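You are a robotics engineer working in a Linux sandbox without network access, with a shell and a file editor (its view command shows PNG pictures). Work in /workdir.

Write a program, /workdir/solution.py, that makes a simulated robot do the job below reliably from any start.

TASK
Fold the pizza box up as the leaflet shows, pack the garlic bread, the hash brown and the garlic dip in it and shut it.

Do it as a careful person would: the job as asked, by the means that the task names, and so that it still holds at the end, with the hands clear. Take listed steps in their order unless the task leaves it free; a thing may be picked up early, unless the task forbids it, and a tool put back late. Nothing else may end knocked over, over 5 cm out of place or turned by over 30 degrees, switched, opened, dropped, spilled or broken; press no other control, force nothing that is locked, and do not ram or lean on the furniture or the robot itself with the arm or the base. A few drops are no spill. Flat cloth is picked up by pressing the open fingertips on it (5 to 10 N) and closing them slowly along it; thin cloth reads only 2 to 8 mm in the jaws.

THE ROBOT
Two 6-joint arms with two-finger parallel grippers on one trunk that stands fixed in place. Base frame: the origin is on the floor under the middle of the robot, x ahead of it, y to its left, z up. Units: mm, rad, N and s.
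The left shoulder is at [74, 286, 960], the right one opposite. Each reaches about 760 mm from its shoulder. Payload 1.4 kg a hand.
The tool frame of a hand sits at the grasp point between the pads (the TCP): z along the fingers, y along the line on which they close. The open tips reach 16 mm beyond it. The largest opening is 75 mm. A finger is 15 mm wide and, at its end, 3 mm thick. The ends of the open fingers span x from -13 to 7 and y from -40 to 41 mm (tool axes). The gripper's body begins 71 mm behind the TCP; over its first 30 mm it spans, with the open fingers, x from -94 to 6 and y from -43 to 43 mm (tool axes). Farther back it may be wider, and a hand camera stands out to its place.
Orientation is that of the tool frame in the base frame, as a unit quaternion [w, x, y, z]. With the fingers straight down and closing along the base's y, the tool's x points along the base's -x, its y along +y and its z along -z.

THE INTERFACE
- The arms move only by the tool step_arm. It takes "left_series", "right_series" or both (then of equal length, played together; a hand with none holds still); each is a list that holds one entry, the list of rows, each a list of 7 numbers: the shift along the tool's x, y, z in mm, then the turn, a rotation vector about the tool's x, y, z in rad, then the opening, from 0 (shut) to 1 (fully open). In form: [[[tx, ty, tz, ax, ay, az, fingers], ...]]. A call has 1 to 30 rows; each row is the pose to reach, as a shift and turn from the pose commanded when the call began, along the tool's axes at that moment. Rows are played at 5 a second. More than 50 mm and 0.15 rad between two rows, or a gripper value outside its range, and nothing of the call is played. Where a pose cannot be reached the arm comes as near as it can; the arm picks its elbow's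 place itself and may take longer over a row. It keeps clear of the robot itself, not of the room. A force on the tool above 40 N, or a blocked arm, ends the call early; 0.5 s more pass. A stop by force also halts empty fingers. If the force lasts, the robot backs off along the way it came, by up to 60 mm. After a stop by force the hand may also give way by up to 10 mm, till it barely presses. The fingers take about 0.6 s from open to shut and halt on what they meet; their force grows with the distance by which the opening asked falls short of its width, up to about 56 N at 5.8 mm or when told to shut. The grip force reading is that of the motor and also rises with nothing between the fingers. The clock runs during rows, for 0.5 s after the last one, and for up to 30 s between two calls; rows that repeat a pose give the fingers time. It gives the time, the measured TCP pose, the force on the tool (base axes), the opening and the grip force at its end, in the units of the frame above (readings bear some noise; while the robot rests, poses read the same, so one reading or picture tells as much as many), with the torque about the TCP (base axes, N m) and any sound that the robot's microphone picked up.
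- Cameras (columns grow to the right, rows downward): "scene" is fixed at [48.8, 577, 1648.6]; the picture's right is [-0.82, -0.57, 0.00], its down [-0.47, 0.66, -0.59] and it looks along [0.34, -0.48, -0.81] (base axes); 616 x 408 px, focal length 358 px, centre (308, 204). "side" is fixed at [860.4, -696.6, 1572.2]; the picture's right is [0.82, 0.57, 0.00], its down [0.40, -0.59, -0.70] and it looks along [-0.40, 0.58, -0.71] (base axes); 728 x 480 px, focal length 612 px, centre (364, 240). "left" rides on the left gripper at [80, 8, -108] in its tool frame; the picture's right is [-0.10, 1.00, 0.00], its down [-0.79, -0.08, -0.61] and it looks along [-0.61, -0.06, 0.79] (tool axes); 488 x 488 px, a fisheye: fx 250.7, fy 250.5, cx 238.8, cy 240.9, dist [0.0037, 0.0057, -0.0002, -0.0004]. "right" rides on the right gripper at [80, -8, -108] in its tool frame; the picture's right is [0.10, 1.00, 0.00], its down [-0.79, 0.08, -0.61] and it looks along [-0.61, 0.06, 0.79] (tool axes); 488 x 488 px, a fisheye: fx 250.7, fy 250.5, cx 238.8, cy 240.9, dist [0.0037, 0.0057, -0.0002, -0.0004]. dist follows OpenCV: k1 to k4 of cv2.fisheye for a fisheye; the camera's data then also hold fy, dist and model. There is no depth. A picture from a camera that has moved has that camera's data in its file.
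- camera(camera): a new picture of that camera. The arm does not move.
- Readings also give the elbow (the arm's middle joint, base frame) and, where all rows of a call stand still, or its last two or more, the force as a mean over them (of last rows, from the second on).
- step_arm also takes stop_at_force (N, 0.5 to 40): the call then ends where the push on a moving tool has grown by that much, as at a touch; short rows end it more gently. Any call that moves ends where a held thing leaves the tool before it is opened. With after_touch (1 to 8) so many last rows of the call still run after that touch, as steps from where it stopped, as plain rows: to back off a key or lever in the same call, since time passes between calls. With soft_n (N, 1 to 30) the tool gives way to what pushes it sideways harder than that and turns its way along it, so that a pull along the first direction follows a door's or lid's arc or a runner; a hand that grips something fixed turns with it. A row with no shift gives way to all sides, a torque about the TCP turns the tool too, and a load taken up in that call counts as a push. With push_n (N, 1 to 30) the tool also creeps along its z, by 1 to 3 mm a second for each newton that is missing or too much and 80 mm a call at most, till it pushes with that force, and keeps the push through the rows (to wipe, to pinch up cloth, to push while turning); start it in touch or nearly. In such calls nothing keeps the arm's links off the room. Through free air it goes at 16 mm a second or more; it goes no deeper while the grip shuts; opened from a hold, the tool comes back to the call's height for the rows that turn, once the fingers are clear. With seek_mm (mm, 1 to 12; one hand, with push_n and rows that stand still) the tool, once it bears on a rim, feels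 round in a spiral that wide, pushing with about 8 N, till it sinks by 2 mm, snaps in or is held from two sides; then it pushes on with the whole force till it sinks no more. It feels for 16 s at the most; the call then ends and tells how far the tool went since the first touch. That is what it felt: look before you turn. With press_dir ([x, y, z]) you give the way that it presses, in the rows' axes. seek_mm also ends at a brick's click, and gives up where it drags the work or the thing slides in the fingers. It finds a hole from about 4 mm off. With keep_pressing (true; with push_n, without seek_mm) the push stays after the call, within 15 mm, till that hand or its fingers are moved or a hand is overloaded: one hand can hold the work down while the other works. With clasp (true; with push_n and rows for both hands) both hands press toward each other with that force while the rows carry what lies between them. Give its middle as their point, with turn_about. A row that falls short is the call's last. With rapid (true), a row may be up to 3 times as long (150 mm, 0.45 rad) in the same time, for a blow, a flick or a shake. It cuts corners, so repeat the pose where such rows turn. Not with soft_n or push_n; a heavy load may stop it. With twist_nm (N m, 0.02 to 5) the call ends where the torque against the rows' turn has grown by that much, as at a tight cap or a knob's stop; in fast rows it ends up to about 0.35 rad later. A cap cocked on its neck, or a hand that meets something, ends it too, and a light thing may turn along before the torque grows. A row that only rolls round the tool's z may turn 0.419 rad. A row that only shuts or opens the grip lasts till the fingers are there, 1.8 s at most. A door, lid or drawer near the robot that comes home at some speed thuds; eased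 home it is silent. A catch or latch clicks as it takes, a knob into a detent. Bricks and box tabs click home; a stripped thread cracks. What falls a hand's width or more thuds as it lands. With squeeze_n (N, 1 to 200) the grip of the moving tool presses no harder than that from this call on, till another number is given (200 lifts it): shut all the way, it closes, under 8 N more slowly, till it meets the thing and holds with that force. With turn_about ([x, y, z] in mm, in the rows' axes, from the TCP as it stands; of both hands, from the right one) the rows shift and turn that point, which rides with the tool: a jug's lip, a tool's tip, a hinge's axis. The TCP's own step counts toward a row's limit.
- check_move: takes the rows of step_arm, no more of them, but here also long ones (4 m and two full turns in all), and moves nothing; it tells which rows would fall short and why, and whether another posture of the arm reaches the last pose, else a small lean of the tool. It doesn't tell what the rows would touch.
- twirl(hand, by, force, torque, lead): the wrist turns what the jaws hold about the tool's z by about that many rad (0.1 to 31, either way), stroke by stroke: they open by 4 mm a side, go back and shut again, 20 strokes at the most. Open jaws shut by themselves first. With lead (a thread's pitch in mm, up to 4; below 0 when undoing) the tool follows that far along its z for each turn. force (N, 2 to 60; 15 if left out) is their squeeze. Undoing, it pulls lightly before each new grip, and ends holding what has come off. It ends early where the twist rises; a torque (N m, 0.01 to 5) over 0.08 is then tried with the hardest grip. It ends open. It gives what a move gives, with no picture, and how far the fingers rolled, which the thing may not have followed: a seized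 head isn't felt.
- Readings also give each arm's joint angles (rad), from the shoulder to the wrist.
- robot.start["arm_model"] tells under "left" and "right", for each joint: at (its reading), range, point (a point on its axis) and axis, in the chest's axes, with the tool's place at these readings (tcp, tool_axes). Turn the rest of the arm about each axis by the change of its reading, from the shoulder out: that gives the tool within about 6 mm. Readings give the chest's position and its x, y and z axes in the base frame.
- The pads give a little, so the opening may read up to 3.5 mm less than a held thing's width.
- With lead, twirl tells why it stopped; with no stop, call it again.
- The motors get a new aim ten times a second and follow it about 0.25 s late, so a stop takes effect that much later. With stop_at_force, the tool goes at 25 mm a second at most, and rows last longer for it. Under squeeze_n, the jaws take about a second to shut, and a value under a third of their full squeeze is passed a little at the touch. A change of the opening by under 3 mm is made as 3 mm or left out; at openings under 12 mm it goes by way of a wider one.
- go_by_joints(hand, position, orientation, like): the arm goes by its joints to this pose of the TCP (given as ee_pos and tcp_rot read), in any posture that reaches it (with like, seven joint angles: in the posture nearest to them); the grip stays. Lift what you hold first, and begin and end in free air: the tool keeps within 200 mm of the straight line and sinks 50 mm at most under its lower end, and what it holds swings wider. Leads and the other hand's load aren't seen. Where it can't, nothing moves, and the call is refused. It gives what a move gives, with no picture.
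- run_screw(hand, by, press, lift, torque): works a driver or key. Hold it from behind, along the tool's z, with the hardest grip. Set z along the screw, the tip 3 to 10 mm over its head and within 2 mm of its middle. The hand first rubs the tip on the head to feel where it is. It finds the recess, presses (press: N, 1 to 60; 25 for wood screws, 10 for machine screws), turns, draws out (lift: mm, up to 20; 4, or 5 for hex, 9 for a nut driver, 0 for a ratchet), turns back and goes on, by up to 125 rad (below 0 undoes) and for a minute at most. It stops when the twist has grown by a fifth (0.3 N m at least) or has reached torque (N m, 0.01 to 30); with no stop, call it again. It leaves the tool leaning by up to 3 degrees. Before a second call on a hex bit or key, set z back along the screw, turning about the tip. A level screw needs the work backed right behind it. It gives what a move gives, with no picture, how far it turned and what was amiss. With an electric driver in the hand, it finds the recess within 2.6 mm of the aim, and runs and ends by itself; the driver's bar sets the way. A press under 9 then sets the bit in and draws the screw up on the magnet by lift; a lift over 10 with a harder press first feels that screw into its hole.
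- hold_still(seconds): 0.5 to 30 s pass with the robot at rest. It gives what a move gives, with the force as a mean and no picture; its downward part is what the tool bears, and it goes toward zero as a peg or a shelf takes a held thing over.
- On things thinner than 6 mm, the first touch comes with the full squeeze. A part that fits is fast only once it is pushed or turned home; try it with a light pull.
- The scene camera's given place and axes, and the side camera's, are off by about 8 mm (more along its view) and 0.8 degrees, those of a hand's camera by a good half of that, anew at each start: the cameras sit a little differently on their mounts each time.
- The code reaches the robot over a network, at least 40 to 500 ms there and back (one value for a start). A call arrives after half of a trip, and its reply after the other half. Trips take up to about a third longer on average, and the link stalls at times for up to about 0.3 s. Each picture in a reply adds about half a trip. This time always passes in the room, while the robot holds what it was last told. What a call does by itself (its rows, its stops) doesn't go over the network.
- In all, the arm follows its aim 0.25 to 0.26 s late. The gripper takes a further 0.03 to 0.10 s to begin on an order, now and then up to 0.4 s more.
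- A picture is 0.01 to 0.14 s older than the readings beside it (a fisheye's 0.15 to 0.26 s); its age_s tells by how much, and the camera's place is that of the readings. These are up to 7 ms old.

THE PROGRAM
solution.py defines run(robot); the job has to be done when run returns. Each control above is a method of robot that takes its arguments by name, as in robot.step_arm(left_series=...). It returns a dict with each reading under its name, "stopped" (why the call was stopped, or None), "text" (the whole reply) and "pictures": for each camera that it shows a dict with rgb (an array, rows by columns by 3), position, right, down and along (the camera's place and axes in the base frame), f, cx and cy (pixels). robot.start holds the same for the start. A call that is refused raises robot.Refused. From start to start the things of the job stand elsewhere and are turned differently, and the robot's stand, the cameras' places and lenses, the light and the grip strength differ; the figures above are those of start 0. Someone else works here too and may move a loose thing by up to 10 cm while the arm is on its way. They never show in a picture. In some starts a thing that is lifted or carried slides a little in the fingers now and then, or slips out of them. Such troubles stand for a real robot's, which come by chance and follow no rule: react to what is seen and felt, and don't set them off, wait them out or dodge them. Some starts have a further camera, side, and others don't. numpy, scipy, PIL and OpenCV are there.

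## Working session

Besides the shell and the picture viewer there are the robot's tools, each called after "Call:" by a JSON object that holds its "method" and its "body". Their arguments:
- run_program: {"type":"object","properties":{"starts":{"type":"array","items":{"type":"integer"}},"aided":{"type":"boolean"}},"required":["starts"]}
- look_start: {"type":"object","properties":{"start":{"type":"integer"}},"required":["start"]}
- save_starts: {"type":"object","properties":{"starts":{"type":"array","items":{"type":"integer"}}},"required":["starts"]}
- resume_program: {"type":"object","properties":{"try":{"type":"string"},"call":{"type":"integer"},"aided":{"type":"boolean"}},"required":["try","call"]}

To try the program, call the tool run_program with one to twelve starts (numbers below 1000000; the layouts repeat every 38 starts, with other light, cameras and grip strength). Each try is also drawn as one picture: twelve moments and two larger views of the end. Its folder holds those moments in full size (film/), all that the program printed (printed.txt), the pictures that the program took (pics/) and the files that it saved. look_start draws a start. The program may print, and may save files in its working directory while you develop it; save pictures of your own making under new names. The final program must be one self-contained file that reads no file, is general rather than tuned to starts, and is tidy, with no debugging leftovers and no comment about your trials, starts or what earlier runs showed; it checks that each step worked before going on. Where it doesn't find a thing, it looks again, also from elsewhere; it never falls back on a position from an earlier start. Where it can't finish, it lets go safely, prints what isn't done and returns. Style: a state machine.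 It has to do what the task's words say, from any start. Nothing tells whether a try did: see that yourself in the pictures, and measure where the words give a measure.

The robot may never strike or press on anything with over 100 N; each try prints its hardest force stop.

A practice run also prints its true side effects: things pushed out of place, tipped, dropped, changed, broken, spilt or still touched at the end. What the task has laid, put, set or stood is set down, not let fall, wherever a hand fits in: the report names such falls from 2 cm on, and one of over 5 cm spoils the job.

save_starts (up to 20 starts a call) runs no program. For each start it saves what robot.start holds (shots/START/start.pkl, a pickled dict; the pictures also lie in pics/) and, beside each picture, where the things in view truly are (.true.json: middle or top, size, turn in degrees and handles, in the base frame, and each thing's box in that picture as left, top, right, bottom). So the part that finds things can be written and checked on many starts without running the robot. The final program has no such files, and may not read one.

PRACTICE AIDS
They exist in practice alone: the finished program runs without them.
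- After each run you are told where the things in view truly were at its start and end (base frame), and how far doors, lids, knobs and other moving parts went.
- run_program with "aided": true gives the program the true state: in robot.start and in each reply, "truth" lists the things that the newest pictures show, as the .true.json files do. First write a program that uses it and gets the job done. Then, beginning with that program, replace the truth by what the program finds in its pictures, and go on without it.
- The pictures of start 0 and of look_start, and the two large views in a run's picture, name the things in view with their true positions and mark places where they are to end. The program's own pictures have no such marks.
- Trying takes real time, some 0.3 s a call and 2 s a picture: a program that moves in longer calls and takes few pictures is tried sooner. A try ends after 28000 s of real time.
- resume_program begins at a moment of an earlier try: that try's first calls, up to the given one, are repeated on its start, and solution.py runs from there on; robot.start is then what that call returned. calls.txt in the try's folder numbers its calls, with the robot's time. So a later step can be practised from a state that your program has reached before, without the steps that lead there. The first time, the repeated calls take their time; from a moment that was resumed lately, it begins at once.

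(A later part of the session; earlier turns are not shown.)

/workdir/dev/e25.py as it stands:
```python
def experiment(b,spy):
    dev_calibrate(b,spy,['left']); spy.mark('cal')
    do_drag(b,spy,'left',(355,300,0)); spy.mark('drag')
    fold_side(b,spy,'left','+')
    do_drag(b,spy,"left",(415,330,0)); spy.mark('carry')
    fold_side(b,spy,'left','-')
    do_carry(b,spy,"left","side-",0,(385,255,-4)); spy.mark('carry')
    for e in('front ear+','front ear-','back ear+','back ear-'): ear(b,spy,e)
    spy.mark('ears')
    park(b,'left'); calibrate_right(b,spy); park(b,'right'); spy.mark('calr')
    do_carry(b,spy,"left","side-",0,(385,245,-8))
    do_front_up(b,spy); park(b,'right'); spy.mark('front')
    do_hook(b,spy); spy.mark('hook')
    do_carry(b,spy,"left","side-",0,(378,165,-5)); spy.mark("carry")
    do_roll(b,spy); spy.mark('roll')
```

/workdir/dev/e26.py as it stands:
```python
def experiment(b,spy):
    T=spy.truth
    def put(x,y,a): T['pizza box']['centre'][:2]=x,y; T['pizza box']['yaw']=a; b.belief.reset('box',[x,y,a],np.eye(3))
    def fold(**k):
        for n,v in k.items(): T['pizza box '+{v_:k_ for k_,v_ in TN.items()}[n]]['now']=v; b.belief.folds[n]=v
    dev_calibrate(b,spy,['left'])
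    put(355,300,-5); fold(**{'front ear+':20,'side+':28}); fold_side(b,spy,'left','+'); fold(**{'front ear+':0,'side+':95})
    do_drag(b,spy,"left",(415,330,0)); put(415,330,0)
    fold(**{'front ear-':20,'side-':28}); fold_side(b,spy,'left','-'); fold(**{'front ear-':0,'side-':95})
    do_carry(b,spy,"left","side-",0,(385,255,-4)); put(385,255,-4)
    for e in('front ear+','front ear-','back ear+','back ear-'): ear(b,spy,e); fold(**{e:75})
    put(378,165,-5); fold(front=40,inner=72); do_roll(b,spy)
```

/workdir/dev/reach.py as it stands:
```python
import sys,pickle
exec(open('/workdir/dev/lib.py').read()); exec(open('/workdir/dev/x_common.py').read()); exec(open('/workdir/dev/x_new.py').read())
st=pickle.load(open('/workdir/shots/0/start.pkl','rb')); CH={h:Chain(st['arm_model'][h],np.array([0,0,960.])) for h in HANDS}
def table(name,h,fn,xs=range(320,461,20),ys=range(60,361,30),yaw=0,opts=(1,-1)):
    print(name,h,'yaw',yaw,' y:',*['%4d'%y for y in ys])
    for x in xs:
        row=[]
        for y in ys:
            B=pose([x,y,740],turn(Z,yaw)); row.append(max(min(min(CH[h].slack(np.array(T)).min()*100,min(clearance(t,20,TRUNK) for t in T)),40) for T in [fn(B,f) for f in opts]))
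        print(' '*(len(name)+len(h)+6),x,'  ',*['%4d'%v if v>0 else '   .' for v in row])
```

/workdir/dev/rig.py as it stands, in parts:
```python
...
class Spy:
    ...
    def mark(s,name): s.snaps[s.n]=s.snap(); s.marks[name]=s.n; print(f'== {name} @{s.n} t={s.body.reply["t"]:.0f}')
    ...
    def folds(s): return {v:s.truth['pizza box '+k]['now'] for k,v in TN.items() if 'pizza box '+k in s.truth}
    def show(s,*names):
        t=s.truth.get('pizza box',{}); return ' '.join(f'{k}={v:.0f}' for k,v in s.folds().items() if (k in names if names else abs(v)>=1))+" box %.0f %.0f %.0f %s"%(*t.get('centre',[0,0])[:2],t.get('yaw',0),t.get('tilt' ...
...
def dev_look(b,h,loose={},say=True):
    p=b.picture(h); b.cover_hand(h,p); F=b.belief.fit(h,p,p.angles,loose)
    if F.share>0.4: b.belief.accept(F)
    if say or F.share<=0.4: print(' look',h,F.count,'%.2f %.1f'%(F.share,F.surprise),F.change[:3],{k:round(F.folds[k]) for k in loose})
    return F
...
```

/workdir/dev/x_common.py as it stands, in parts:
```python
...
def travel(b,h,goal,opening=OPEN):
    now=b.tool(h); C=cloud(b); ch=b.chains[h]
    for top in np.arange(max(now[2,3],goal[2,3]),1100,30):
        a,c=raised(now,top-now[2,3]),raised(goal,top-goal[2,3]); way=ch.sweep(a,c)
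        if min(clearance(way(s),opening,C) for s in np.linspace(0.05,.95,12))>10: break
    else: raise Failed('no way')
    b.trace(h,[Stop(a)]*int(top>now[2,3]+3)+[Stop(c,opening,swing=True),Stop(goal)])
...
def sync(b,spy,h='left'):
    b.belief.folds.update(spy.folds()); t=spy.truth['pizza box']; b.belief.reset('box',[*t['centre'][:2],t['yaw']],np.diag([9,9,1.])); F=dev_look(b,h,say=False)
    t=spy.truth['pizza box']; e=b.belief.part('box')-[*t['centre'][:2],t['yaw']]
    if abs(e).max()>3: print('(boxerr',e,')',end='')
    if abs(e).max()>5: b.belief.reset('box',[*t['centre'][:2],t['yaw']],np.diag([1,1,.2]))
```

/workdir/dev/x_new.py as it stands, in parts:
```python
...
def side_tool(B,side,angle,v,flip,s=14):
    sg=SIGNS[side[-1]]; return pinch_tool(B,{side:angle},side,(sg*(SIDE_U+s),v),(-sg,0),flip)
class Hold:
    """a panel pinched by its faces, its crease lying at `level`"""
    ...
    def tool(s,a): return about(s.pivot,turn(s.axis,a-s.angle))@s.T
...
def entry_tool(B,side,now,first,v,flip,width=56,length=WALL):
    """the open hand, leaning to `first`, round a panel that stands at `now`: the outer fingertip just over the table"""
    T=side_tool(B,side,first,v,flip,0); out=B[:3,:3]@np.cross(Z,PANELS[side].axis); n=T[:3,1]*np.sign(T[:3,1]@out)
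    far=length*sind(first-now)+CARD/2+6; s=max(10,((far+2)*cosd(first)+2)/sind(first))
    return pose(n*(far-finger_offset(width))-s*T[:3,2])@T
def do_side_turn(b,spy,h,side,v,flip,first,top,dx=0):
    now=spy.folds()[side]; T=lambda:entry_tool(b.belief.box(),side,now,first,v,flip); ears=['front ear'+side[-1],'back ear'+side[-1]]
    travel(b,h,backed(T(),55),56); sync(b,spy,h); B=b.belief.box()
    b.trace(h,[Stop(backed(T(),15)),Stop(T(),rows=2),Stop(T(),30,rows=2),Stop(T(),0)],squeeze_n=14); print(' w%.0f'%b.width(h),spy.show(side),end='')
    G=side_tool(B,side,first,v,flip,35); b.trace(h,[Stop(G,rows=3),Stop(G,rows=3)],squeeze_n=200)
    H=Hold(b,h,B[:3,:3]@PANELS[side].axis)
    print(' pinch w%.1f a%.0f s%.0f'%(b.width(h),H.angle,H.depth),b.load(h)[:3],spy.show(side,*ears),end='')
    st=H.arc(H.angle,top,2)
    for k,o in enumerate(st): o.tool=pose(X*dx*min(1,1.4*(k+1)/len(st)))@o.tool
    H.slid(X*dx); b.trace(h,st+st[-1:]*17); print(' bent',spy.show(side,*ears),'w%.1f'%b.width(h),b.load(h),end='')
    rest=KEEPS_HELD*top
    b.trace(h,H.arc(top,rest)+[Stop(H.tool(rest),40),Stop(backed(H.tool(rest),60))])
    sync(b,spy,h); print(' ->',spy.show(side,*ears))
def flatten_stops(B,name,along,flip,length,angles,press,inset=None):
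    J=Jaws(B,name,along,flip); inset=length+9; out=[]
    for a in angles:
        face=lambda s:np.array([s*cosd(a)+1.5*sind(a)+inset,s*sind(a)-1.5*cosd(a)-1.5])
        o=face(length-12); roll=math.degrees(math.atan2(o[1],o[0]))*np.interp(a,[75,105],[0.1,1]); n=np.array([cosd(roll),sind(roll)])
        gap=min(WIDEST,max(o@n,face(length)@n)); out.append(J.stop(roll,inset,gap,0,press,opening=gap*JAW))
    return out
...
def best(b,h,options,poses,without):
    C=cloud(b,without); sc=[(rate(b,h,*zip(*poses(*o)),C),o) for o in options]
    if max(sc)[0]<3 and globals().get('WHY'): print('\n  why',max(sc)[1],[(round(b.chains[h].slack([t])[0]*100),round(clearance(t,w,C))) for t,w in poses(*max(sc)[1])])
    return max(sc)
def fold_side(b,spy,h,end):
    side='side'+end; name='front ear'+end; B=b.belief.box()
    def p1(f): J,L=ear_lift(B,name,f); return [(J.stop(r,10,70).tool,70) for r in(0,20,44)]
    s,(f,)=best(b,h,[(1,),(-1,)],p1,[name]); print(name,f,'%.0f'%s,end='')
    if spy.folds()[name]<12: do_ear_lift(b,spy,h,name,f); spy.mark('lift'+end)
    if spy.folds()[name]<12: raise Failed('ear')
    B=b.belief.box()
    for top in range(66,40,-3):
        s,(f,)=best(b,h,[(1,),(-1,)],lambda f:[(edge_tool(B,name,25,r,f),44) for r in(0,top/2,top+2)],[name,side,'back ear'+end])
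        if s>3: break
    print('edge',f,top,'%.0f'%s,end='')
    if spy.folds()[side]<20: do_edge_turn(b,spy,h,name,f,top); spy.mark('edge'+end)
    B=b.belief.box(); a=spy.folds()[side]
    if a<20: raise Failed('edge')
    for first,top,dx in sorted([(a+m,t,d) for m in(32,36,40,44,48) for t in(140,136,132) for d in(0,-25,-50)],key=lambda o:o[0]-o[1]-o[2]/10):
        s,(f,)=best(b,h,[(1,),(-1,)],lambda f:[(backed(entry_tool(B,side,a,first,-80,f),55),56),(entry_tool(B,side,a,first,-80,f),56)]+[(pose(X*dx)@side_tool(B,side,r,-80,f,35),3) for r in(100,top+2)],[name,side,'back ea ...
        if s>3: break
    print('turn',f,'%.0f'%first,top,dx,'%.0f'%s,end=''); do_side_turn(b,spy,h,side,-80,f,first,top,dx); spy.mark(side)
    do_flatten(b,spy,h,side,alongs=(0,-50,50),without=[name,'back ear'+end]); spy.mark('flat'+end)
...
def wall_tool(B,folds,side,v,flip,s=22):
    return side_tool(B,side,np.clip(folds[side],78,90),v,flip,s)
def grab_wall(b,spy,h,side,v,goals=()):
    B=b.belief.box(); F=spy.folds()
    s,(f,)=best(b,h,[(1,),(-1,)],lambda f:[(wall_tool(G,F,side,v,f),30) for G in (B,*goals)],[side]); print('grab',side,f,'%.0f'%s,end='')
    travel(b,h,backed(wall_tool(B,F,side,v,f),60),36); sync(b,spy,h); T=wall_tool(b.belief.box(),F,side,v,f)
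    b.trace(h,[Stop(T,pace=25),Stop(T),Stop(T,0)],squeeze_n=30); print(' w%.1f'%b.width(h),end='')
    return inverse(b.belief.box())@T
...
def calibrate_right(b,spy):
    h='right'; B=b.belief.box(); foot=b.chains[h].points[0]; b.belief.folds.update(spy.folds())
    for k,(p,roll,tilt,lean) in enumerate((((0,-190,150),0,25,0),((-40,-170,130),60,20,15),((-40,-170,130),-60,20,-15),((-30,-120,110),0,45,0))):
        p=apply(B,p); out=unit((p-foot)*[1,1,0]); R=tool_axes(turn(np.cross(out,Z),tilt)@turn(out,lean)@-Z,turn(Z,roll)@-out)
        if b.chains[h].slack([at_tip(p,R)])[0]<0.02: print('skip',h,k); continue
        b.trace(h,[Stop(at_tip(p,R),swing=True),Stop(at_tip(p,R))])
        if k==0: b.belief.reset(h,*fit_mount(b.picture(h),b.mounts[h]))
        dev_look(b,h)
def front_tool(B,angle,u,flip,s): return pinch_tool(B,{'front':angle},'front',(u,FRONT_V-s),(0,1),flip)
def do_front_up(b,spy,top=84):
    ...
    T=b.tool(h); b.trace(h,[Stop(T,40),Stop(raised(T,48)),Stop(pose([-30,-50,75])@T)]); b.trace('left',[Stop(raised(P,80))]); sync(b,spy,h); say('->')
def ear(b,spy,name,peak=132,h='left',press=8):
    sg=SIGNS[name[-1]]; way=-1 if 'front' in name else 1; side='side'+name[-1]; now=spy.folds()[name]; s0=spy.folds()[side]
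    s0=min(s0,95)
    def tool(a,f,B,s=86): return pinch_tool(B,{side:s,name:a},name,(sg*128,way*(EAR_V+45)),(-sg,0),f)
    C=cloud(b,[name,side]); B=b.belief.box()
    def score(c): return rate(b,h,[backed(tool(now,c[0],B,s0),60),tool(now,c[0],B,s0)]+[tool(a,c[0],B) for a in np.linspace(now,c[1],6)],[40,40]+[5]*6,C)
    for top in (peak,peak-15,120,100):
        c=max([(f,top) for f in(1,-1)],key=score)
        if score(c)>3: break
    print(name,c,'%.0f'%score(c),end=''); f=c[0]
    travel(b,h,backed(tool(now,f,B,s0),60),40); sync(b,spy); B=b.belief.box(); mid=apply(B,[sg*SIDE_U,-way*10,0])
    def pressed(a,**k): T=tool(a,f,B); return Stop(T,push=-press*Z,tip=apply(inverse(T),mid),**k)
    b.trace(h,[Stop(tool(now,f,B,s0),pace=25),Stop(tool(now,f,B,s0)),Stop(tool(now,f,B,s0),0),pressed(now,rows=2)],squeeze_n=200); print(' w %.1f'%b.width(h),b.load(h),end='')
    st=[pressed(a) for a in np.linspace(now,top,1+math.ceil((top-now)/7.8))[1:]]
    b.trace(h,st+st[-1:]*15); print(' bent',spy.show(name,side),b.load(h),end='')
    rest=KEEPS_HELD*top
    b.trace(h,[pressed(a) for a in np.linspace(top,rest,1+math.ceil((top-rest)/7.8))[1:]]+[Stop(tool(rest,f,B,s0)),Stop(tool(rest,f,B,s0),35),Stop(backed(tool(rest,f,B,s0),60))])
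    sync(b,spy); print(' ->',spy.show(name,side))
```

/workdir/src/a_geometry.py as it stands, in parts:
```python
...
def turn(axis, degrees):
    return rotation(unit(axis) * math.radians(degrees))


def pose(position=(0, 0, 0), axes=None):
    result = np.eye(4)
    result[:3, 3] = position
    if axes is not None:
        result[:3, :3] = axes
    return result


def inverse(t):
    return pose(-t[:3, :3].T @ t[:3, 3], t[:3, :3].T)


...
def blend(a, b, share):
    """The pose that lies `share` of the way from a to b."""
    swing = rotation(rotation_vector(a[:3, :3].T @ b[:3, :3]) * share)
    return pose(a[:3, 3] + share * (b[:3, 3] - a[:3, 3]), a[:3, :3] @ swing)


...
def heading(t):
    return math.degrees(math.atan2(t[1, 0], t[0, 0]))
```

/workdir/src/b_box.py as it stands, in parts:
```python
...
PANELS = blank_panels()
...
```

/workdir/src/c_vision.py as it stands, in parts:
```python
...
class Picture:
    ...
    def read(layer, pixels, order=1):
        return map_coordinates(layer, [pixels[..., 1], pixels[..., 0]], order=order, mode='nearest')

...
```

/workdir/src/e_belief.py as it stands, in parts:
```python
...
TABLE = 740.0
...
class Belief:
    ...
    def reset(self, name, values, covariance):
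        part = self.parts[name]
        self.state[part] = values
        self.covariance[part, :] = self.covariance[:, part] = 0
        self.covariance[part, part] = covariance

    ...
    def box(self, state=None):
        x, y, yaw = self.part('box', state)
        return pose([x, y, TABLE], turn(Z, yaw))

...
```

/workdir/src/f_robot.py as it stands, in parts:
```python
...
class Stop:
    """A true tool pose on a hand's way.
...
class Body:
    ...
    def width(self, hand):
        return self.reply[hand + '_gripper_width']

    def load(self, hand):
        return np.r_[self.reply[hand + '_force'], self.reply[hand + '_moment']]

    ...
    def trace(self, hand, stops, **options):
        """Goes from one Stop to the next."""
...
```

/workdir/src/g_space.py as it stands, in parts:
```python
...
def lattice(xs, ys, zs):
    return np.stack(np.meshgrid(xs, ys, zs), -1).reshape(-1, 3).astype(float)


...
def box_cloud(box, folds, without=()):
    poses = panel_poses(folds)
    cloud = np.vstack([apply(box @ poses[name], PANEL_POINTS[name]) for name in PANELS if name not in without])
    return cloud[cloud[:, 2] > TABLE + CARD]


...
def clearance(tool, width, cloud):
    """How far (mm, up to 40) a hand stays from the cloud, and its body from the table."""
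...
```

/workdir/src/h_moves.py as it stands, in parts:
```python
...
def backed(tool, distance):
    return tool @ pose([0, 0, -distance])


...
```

```bash
cd /workdir; cat > /tmp/t.py <<'E'
exec(open('/workdir/dev/reach.py').read())
for top in (150,155):
  for side,v in (('side-',-70),('side+',-70)):
    for yaw in (0,):
      table(f'{side} {top} v{v}','left',lambda B,f:[side_tool(B,side,top,v,f,36)],xs=range(280,461,20),ys=range(240,481,40),yaw=yaw)
B=pose([350,330,740])
for top in(140,145,150,153,156,159):
  for f in(1,-1): print(top,f,'%.0f %.0f'%(clearance(side_tool(B,'side-',top,-70,f,36),3,np.vstack([box_cloud(B,{'side+':88},['side-']),lattice(np.arange(250,450,5),np.arange(130,450,5),[743])])),clearance(side_tool(B,'side-',top,-70,f,36),3,box_cloud(B,{'side+':88},['side-']))),end=' | ')
E
python3 /tmp/t.py
```

```text
side- 150 v-70 left yaw 0  y:  240  280  320  360  400  440  480
                         280      15   15   15   15   15   15   15
                         300       9   11   11   11   11   11   10
                         320       2    4    4    4    4    4    3
                         340       .    .    .    .    .    .    .
                         360       .    .    .    .    .    .    .
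                         380       .    .    .    .    .    .    .
                         400       .    .    .    .    .    .    .
                         420       .    .    .    .    .    .    .
                         440       .    .    .    .    .    .    .
                         460       .    .    .    .    .    .    .
side+ 150 v-70 left yaw 0  y:  240  280  320  360  400  440  480
                         280       .    .    .    .    .    .    .
                         300       .    .    .    .    .    .    .
                         320       .    .    .    .    .    .    .
                         340       .    .    .    .    .    .    3
                         360       .    .    .    .    .    .   10
                         380       5    5    5    5    5    5   15
                         400      15   14   15   15   14   15   15
                         420      15   15   15   15   15   15   15
                         440      15   15   15   15   15   15   15
                         460      15   15   15   15   15   15   15
side- 155 v-70 left yaw 0  y:  240  280  320  360  400  440  480
                         280       4    4    4    4    4    4    4
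                         300       0    2    3    2    3    2    1
                         320       .    .    .    .    .    .    .
                         340       .    .    .    .    .    .    .
                         360       .    .    .    .    .    .    .
                         380       .    .    .    .    .    .    .
                         400       .    .    .    .    .    .    .
                         420       .    .    .    .    .    .    .
                         440       .    .    .    .    .    .    .
                         460       .    .    .    .    .    .    .
side+ 155 v-70 left yaw 0  y:  240  280  320  360  400  440  480
                         280       .    .    .    .    .    .    .
                         300       .    .    .    .    .    .    .
                         320       .    .    .    .    .    .    .
                         340       .    .    .    .    .    .    .
                         360       .    .    .    .    .    .    .
                         380       .    .    .    .    .    .    0
                         400       4    4    4    .    .    4    4
                         420       4    4    4    4    4    4    4
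                         440       4    4    4    4    4    4    4
                         460       4    4    4    4    4    4    4
140 1 15 37 | 140 -1 15 37 | 145 1 13 26 | 145 -1 13 26 | 150 1 12 16 | 150 -1 12 16 | 153 1 8 9 | 153 -1 8 9 | 156 1 2 3 | 156 -1 2 3 | 159 1 -4 -4 | 159 -1 -4 -4 | 
```

```bash
cd /workdir
python3 - <<'E'
s=open('dev/x_new.py').read()
a=s.index("def do_side_turn"); z=s.index('def flatten_stops')
s=s[:a]+'''def level(x,y,yaw): return pose([x,y,TABLE],turn(Z,yaw))
def turn_stops(tool,B,first,top,via,end,loose):
    def moved(A,C,k): return blend(A,C,min(1,k))@inverse(B)
    up=np.linspace(first,top,1+math.ceil((top-first)/7))[1:]; st=[Stop(moved(B,via,1.25*(k+1)/len(up))@tool(a),push=-2*Z) for k,a in enumerate(up)]
    down=np.linspace(top,loose,8)[1:]; back=[Stop(moved(via,end,(k+1)/7)@tool(a)) for k,a in enumerate(down)]
    return st,back+[Stop(back[-1].tool),Stop(back[-1].tool,56),Stop(backed(back[-1].tool,65))]
def do_side_turn(b,spy,h,side,v,flip,first,top,via,end,loose):
    now=spy.folds()[side]; T=lambda:entry_tool(b.belief.box(),side,now,first,v,flip); ears=['front ear'+side[-1],'back ear'+side[-1]]
    travel(b,h,backed(T(),55),56); sync(b,spy,h); B=b.belief.box()
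    b.trace(h,[Stop(backed(T(),15)),Stop(T(),rows=2),Stop(T(),30,rows=2),Stop(T(),0)],squeeze_n=14); print(' w%.0f'%b.width(h),spy.show(side),end='')
    G=side_tool(B,side,first,v,flip,35); b.trace(h,[Stop(G,rows=3),Stop(G,rows=3)],squeeze_n=200)
    H=Hold(b,h,B[:3,:3]@PANELS[side].axis)
    print(' pinch w%.1f a%.0f s%.0f'%(b.width(h),H.angle,H.depth),b.load(h)[:3],spy.show(side,*ears),end='')
    st,back=turn_stops(H.tool,B,H.angle,top,via,end,loose)
    b.trace(h,st+st[-1:]*19); print(' bent',spy.show(side,*ears),'w%.1f'%b.width(h),b.load(h),end='')
    b.trace(h,back); b.belief.reset('box',[*end[:2,3],heading(end)],np.diag([100,100,4.]))
    sync(b,spy,h); print(' ->',spy.show(side,*ears))
'''+s[z:]
a=s.index("    for first,top,dx in sorted("); z=s.index("PARK={")
s=s[:a]+'''    via,goal,loose={'+':(level(415,330,0),level(415,330,0),108),'-':(level(300,300,0),level(385,255,-4),88)}[end]
    for first,top in sorted([(a+m,t) for m in(32,36,40,44,48) for t in(153,151,148)],key=lambda o:o[0]/4-o[1]):
        s,(f,)=best(b,h,[(1,),(-1,)],lambda f:[(backed(entry_tool(B,side,a,first,-70,f),55),56),(entry_tool(B,side,a,first,-70,f),56)]+[(o.tool,3) for o in sum(turn_stops(lambda r:side_tool(B,side,r,-70,f,36),B,first,top,via,goal,loose),[])],[side,name,'back ear'+end,'side+','front ear+','back ear+'])
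        if s>2: break
    print('turn',f,'%.0f'%first,top,'%.0f'%s,end=''); do_side_turn(b,spy,h,side,-70,f,first,top,via,goal,loose); spy.mark(side)
'''+s[z:]
s=s.replace("for G in (B,*goals)],[side]); print('grab'","for G in (B,*goals)]+[(backed(wall_tool(G,F,side,v,f),60),36) for G in (B,*goals)],[side]); print('grab'")
s=s.replace("def ear(b,spy,name,peak=132","def ear(b,spy,name,peak=150").replace("(peak,peak-15,120,100)","(peak,peak-6,peak-12,132,120,100)")
s=s.replace("np.clip(folds[side],78,90)","np.clip(folds[side],84,90)")
open('dev/x_new.py','w').write(s)
E
for f in 25 26; do sed -i '/do_drag(b,spy,"left",(415,330,0))/d; /do_carry(b,spy,"left","side-",0,(385,255,-4))/d' dev/e$f.py; done
sed -i "s/fold(\*\*{'front ear+':0,'side+':95})/fold(**{'front ear+':0,'side+':87}); put(415,330,0)/; s/fold(\*\*{'front ear-':0,'side-':95})/fold(**{'front ear-':0,'side-':87}); put(385,255,-4)/" dev/e26.py
dev/mk dev/e26.py; python3 dev/fake.py 35 | cut -c1-70; dev/mk dev/e25.py
```

```text
box [405. 235. -11.]  box 405 235 -11 
front ear+ 1 -4edge -1 60 4turn -1 76 153 9 w0 side+=28 box 355 300 -5
== side+ @10 t=29
front ear- 1 -0edge -1 48 4turn 1 68 153 2 w0 side-=28 box 415 330 0  
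== side- @16 t=48
front ear+ (1, 150) 21 w 0.0 [ 0.7  0.2  0.3 -0.   0.   0. ] bent side
front ear- (1, 150) 33 w 0.0 [ 0.7  0.2  0.3 -0.   0.   0. ] bent side
back ear+ (-1, 150) 31 w 0.0 [ 0.7  0.2  0.3 -0.   0.   0. ] bent side
back ear- (-1, 150) 40 w 0.0 [ 0.7  0.2  0.3 -0.   0.   0. ] bent side
pin 8[0.7 0.2 0.3]
roll -1 3
 up side-=87 side+=87 front ear-=75 front ear+=75 front=40 top=0 inner
 over side-=87 side+=87 front ear-=75 front ear+=75 front=40 top=0 inn
 down side-=87 side+=87 front ear-=75 front ear+=75 front=40 top=0 inn
 shut side-=87 side+=87 front ear-=75 front ear+=75 front=40 top=0 inn
 -> side-=87 side+=87 front ear-=75 front ear+=75 front=40 top=0 inner
```

```bash
cd /workdir; python3 - <<'E'
s=open('dev/x_new.py').read()
s=s.replace("print(' w %.1f'%b.width(h),b.load(h),end='')","pass").replace("print(' bent',spy.show(name,side),b.load(h),end='')","print(' bent %.0f'%spy.folds()[name],end='')")
s=s.replace("        dev_look(b,h)\n","        dev_look(b,h,say=False)\n")
open('dev/x_new.py','w').write(s)
E
dev/mk dev/e25.py
```

```text
(no output)
```

Call:
{"method": "run_program", "body": {"starts": [35,17], "aided": true}}

```text
start 35: the program ran to its end; ended at 152 s after 59 calls; force stops 0; side effects: none; picture: runs/042_start35/film.png
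truly, at the start (base frame, mm): pizza box middle [405.0, 235.0, 741.0], turned -11.0 degrees; garlic bread middle [444.0, -226.0, 760.0], turned -170.0 degrees; pizza box inside top [406.0, 237.0, 743.0], turned -11.0 degrees; hash brown middle [444.0, -136.0, 759.0], turned -180.0 degrees; garlic dip middle [415.0, -56.0, 764.0], turned -162.0 degrees; pizza box left front ear middle [257.0, 129.0, 741.0], turned to -0.0 degrees (shut 90.0, open 0.0); pizza box front wall middle [380.0, 107.0, 741.0], turned to -0.0 degrees (shut 90.0, open 0.0); pizza box wall top middle [375.0, 80.0, 741.0], turned to 0.0 degrees (shut 90.0, open 0.0); pizza box inner wall middle [370.0, 53.0, 741.0], turned to 0.0 degrees (shut 90.0, open 0.0); pizza box left side middle [282.0, 259.0, 741.0], turned to 0.0 degrees (shut 90.0, open 0.0); pizza box right front ear middle [503.0, 81.0, 741.0], turned to -0.0 degrees (shut 90.0, open 0.0); order board middle [435.0, -142.0, 745.0], turned -174.0 degrees; pizza box right side middle [529.0, 211.0, 741.0], turned to 0.0 degrees (shut 90.0, open 0.0); pizza box left back ear middle [307.0, 387.0, 741.0], turned to 0.0 degrees (shut 90.0, open 0.0); pizza box back wall middle [431.0, 363.0, 741.0], turned to -0.0 degrees (shut 90.0, open 0.0); pizza box right back ear middle [554.0, 339.0, 741.0], turned to 0.0 degrees (shut 90.0, open 0.0)
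truly, at the end (base frame, mm): pizza box middle [383.0, 273.0, 742.0], turned -2.0 degrees; garlic bread middle [444.0, -226.0, 760.0], turned -170.0 degrees; pizza box inside top [383.0, 275.0, 743.0], turned -2.0 degrees; hash brown middle [444.0, -136.0, 759.0], turned -180.0 degrees; garlic dip middle [415.0, -56.0, 764.0], turned -162.0 degrees; pizza box wall top middle [379.0, 115.0, 742.0], turned to 0.4 degrees (shut 90.0, open 0.0); pizza box front wall middle [379.0, 142.0, 742.0], turned to 0.1 degrees (shut 90.0, open 0.0); pizza box inner wall middle [378.0, 88.0, 743.0], turned to 1.1 degrees (shut 90.0, open 0.0); pizza box right front ear middle [497.0, 138.0, 760.0], turned to -7.5 degrees (shut 90.0, open 0.0); pizza box left front ear middle [274.0, 144.0, 765.0], turned to -3.7 degrees (shut 90.0, open 0.0); pizza box right side middle [498.0, 270.0, 762.0], turned to 57.5 degrees (shut 90.0, open 0.0); pizza box left side middle [280.0, 276.0, 766.0], turned to 84.6 degrees (shut 90.0, open 0.0); order board middle [435.0, -142.0, 745.0], turned -174.0 degrees; pizza box back wall middle [387.0, 404.0, 742.0], turned to -0.0 degrees (shut 90.0, open 0.0); pizza box right back ear middle [505.0, 400.0, 760.0], turned to -8.2 degrees (shut 90.0, open 0.0); pizza box left back ear middle [279.0, 406.0, 765.0], turned to -10.4 degrees (shut 90.0, open 0.0)
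truly, parts that move: pizza box left front ear turns from 90 (shut) to 0 (open) degrees: -0 at the start, -28 to 50 on the way, -3.7 at the end; pizza box front wall turns from 90 (shut) to 0 (open) degrees: -0 at the start, -0 to 0.3 on the way, 0.1 at the end; pizza box wall top turns from 90 (shut) to 0 (open) degrees: 0 at the start, 0 to 0.5 on the way, 0.4 at the end; pizza box inner wall turns from 90 (shut) to 0 (open) degrees: 0 at the start, 0 to 1.2 on the way, 1.1 at the end; pizza box left side turns from 90 (shut) to 0 (open) degrees: 0 at the start, 0 to 148.1 on the way, 84.6 at the end; pizza box right front ear turns from 90 (shut) to 0 (open) degrees: -0 at the start, -39.8 to 45.7 on the way, -7.5 at the end; pizza box right side turns from 90 (shut) to 0 (open) degrees: 0 at the start, -0.1 to 151.4 on the way, 57.5 at the end; pizza box left back ear turns from 90 (shut) to 0 (open) degrees: 0 at the start, -27.8 to 1.2 on the way, -10.4 at the end
box [404.  235.3 -11.1]  box 405 235 -11 
== cal @9 t=14
 drag  box 358 300 -5 
 drag  box 358 301 -5 
 drag  box 358 301 -5 
== drag @18 t=29
front ear+ 1 40 took w68.0 g8 [-0.4  0.6 17.9] bent front ear+=46 box 358 304 -4  w57.4 g5 [ 0.4 -3.7 12.1] -> front ear+=19 box 358 305 -4 
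== lift+ @24 t=45
edge -1 60 5 edge w41.4 side+=0 front ear+=19 box 358 305 -4  bent side+=59 front ear+=16 box 359 305 -4  w41.4 [ 1.  -0.4  6.4  0.1  0.1  0. ] -> side+=31 front ear+=16 box 358 305 -4 
== edge+ @30 t=62
turn -1 75 153 8 w20 side+=36 box 351 307 -5  pinch w3.6 a74 s36 [ 1.9 -1.4  0.4] side+=67 front ear+=16 back ear+=0 box 353 306 -5 2 bent side+=151 front ear+=-40 back ear+=-40 box 402 333 -1  w2.2 [-1.7  1.1  5.8 -0.1  0.4 -0. ] -> side+=86 front ear+=-14 back ear+=-17 box 408 329 -1 
== side+ @38 t=87
front ear- 1 14 took w65.2 g11 [-0.4  0.8 25.8] bent front ear-=50 box 408 328 -1  w59.9 g4 [-1.8 -2.1 16.6] -> front ear-=21 box 408 329 -1 
== lift- @44 t=104
edge -1 48 7 edge w41.4 side-=1 front ear-=20 box 410 330 -1  bent side-=48 front ear-=19 box 412 330 -1  w41.4 [-2.7  0.   7.2  0.1 -0.2  0. ] -> side-=25 front ear-=19 box 412 331 -1 
== edge- @50 t=120
turn 1 73 153 2 w17 side-=26 box 424 333 1  pinch w2.2 a71 s38 [0.  0.4 0.3] side-=70 front ear-=19 back ear-=1 box 422 330 -1  bent side-=148 front ear-=-28 back ear-=-28 box 311 306 5  w2.5 [ 3.2 -1.8  4.5  0.3 -0.3  0. ] -> side-=85 front ear-=-4 back ear-=-10 box 383 273 -2 
== side- @58 t=147
front ear+ (1, 100) -47FAILED the left arm stopped: left hand out of reach, approached as far as the arm can: row 15 (row 15: joint 4 at its end (1 is at the shoulder); short by 4.0 mm and 0.052 rad)

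start 17: the program ran to its end; ended at 120 s after 49 calls; force stops 0; side effects: order box left side is still touched; picture: runs/042_start17/film.png
truly, at the start (base frame, mm): pizza box middle [364.0, 249.0, 741.0], turned -5.0 degrees; garlic bread middle [362.0, -241.0, 760.0], turned -176.0 degrees; pizza box inside top [364.0, 250.0, 743.0], turned -5.0 degrees; hash brown middle [372.0, -151.0, 759.0], turned 174.0 degrees; garlic dip middle [353.0, -68.0, 764.0], turned -168.0 degrees; order board middle [362.0, -156.0, 745.0], turned 180.0 degrees; pizza box inner wall middle [347.0, 65.0, 741.0], turned to 0.0 degrees (shut 90.0, open 0.0); pizza box left front ear middle [227.0, 128.0, 741.0], turned to 0.0 degrees (shut 90.0, open 0.0); pizza box wall top middle [349.0, 91.0, 741.0], turned to -0.0 degrees (shut 90.0, open 0.0); pizza box front wall middle [352.0, 119.0, 741.0], turned to -0.0 degrees (shut 90.0, open 0.0); pizza box left side middle [238.0, 260.0, 741.0], turned to 0.0 degrees (shut 90.0, open 0.0); pizza box right front ear middle [477.0, 105.0, 741.0], turned to -0.0 degrees (shut 90.0, open 0.0); pizza box right side middle [489.0, 237.0, 741.0], turned to 0.0 degrees (shut 90.0, open 0.0); pizza box left back ear middle [250.0, 390.0, 741.0], turned to 0.0 degrees (shut 90.0, open 0.0); pizza box back wall middle [375.0, 379.0, 741.0], turned to -0.0 degrees (shut 90.0, open 0.0); pizza box right back ear middle [500.0, 367.0, 741.0], turned to 0.0 degrees (shut 90.0, open 0.0)
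truly, at the end (base frame, mm): pizza box middle [301.0, 306.0, 754.0], turned 6.0 degrees; garlic bread middle [362.0, -241.0, 760.0], turned -176.0 degrees; pizza box inside top [301.0, 308.0, 756.0], turned 6.0 degrees; hash brown middle [372.0, -151.0, 759.0], turned 174.0 degrees; garlic dip middle [353.0, -68.0, 764.0], turned -168.0 degrees; pizza box left front ear middle [231.0, 166.0, 777.0], turned to -6.5 degrees (shut 90.0, open 0.0); pizza box left side middle [220.0, 298.0, 778.0], turned to 139.7 degrees (shut 90.0, open 0.0); pizza box front wall middle [314.0, 176.0, 751.0], turned to 1.5 degrees (shut 90.0, open 0.0); pizza box wall top middle [317.0, 149.0, 751.0], turned to 0.4 degrees (shut 90.0, open 0.0); pizza box inner wall middle [320.0, 122.0, 752.0], turned to 1.2 degrees (shut 90.0, open 0.0); pizza box right front ear middle [428.0, 186.0, 761.0], turned to -4.6 degrees (shut 90.0, open 0.0); pizza box right side middle [413.0, 317.0, 766.0], turned to 67.3 degrees (shut 90.0, open 0.0); pizza box left back ear middle [205.0, 427.0, 783.0], turned to -6.7 degrees (shut 90.0, open 0.0); pizza box back wall middle [288.0, 437.0, 757.0], turned to -1.5 degrees (shut 90.0, open 0.0); order board middle [362.0, -156.0, 745.0], turned 180.0 degrees; pizza box right back ear middle [404.0, 447.0, 766.0], turned to -9.9 degrees (shut 90.0, open 0.0)
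truly, parts that move: pizza box inner wall turns from 90 (shut) to 0 (open) degrees: 0 at the start, 0 to 1.2 on the way, 1.2 at the end; pizza box left front ear turns from 90 (shut) to 0 (open) degrees: 0 at the start, -6.5 to 43.3 on the way, -6.5 at the end; pizza box wall top turns from 90 (shut) to 0 (open) degrees: -0 at the start, -0 to 0.5 on the way, 0.4 at the end; pizza box front wall turns from 90 (shut) to 0 (open) degrees: -0 at the start, -0 to 1.5 on the way, 1.5 at the end; pizza box left side turns from 90 (shut) to 0 (open) degrees: 0 at the start, -0.1 to 139.7 on the way, 139.7 at the end; pizza box right front ear turns from 90 (shut) to 0 (open) degrees: -0 at the start, -35.1 to 45 on the way, -4.6 at the end; pizza box right side turns from 90 (shut) to 0 (open) degrees: 0 at the start, -0.1 to 150.1 on the way, 67.3 at the end; pizza box left back ear turns from 90 (shut) to 0 (open) degrees: 0 at the start, -6.7 to 1 on the way, -6.7 at the end
box [364.1 249.4  -5.1]  box 364 249 -5 
== cal @9 t=13
 drag  box 351 300 -1 
== drag @12 t=18
front ear+ 1 40 took w63.8 g10 [-0.9 -1.7 17. ] bent front ear+=45 box 351 302 -1  w55.2 g10 [-1.6 -3.5 12.5] -> front ear+=18 box 351 302 -1 
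== lift+ @18 t=33
edge -1 60 5 edge w41.4 side+=-0 front ear+=18 box 350 303 -1  bent side+=59 front ear+=16 box 348 304 -1  w41.4 [-0.2  0.1  5.2  0.1  0.1 -0. ] -> side+=31 front ear+=15 box 349 303 -2 
== edge+ @24 t=48
turn -1 75 153 9 w21 side+=34 box 340 305 -3  pinch w2.9 a73 s36 [0.2 0.5 0.3] side+=68 front ear+=15 back ear+=0 box 341 304 -3 2 bent side+=150 front ear+=-35 back ear+=-35 box 393 329 0  w2.2 [ 0.8 -0.7  2.9 -0.1  0.5  0. ] -> side+=85 front ear+=-10 back ear+=-14 box 400 328 0 
== side+ @32 t=72
front ear- 1 10 took w64.3 g11 [ 1.4 -0.4 20.1] bent front ear-=43 box 402 335 0  w54.7 g8 [-1.6 -1.8 12.4] -> front ear-=16 box 402 336 0 
== lift- @38 t=88
edge -1 48 9 edge w41.3 side-=-0 front ear-=16 box 401 336 0  bent side-=48 front ear-=15 box 403 337 0  w41.2 [-0.2 -0.1  6.9  0.1 -0.2 -0.1] -> side-=24 front ear-=16 box 403 335 -1 
== edge- @44 t=104
turn 1 72 151 3 w14 side-=24 box 415 338 1  pinch w2.2 a70 s40 [0.6 0.1 1.2] side-=67 front ear-=16 back ear-=1 box 413 335 0 FAILED the left arm stopped: stopped in row 14 (left hand): the arm was blocked; the commanded pose is now the measured one
```

```bash
cd /workdir; python3 -c "
import cv2
I=cv2.imread('runs/042_start17/film.png'); print(I.shape); cv2.imwrite('view/a.png',cv2.resize(I[600:,:640],None,fx=1.5,fy=1.5))"; python3 dev/calls.py 042_start17 46 49 left side- side+
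```

```text
(1000, 1280, 3)
47 -129,-68,15 / -143,-68,11 z 18,-0 w14 g9 F -1,0,1 box 415,338,1 24,85 
48 -115,-68,39 / -117,-68,39 z 20,0 w2 g56 F 1,0,1 box 413,335,0 67,85 
49 -68,-68,44 / -69,-68,46 z -59,6 w2 g56 F 0,0,2 box 301,306,6 140,67 STOP
```

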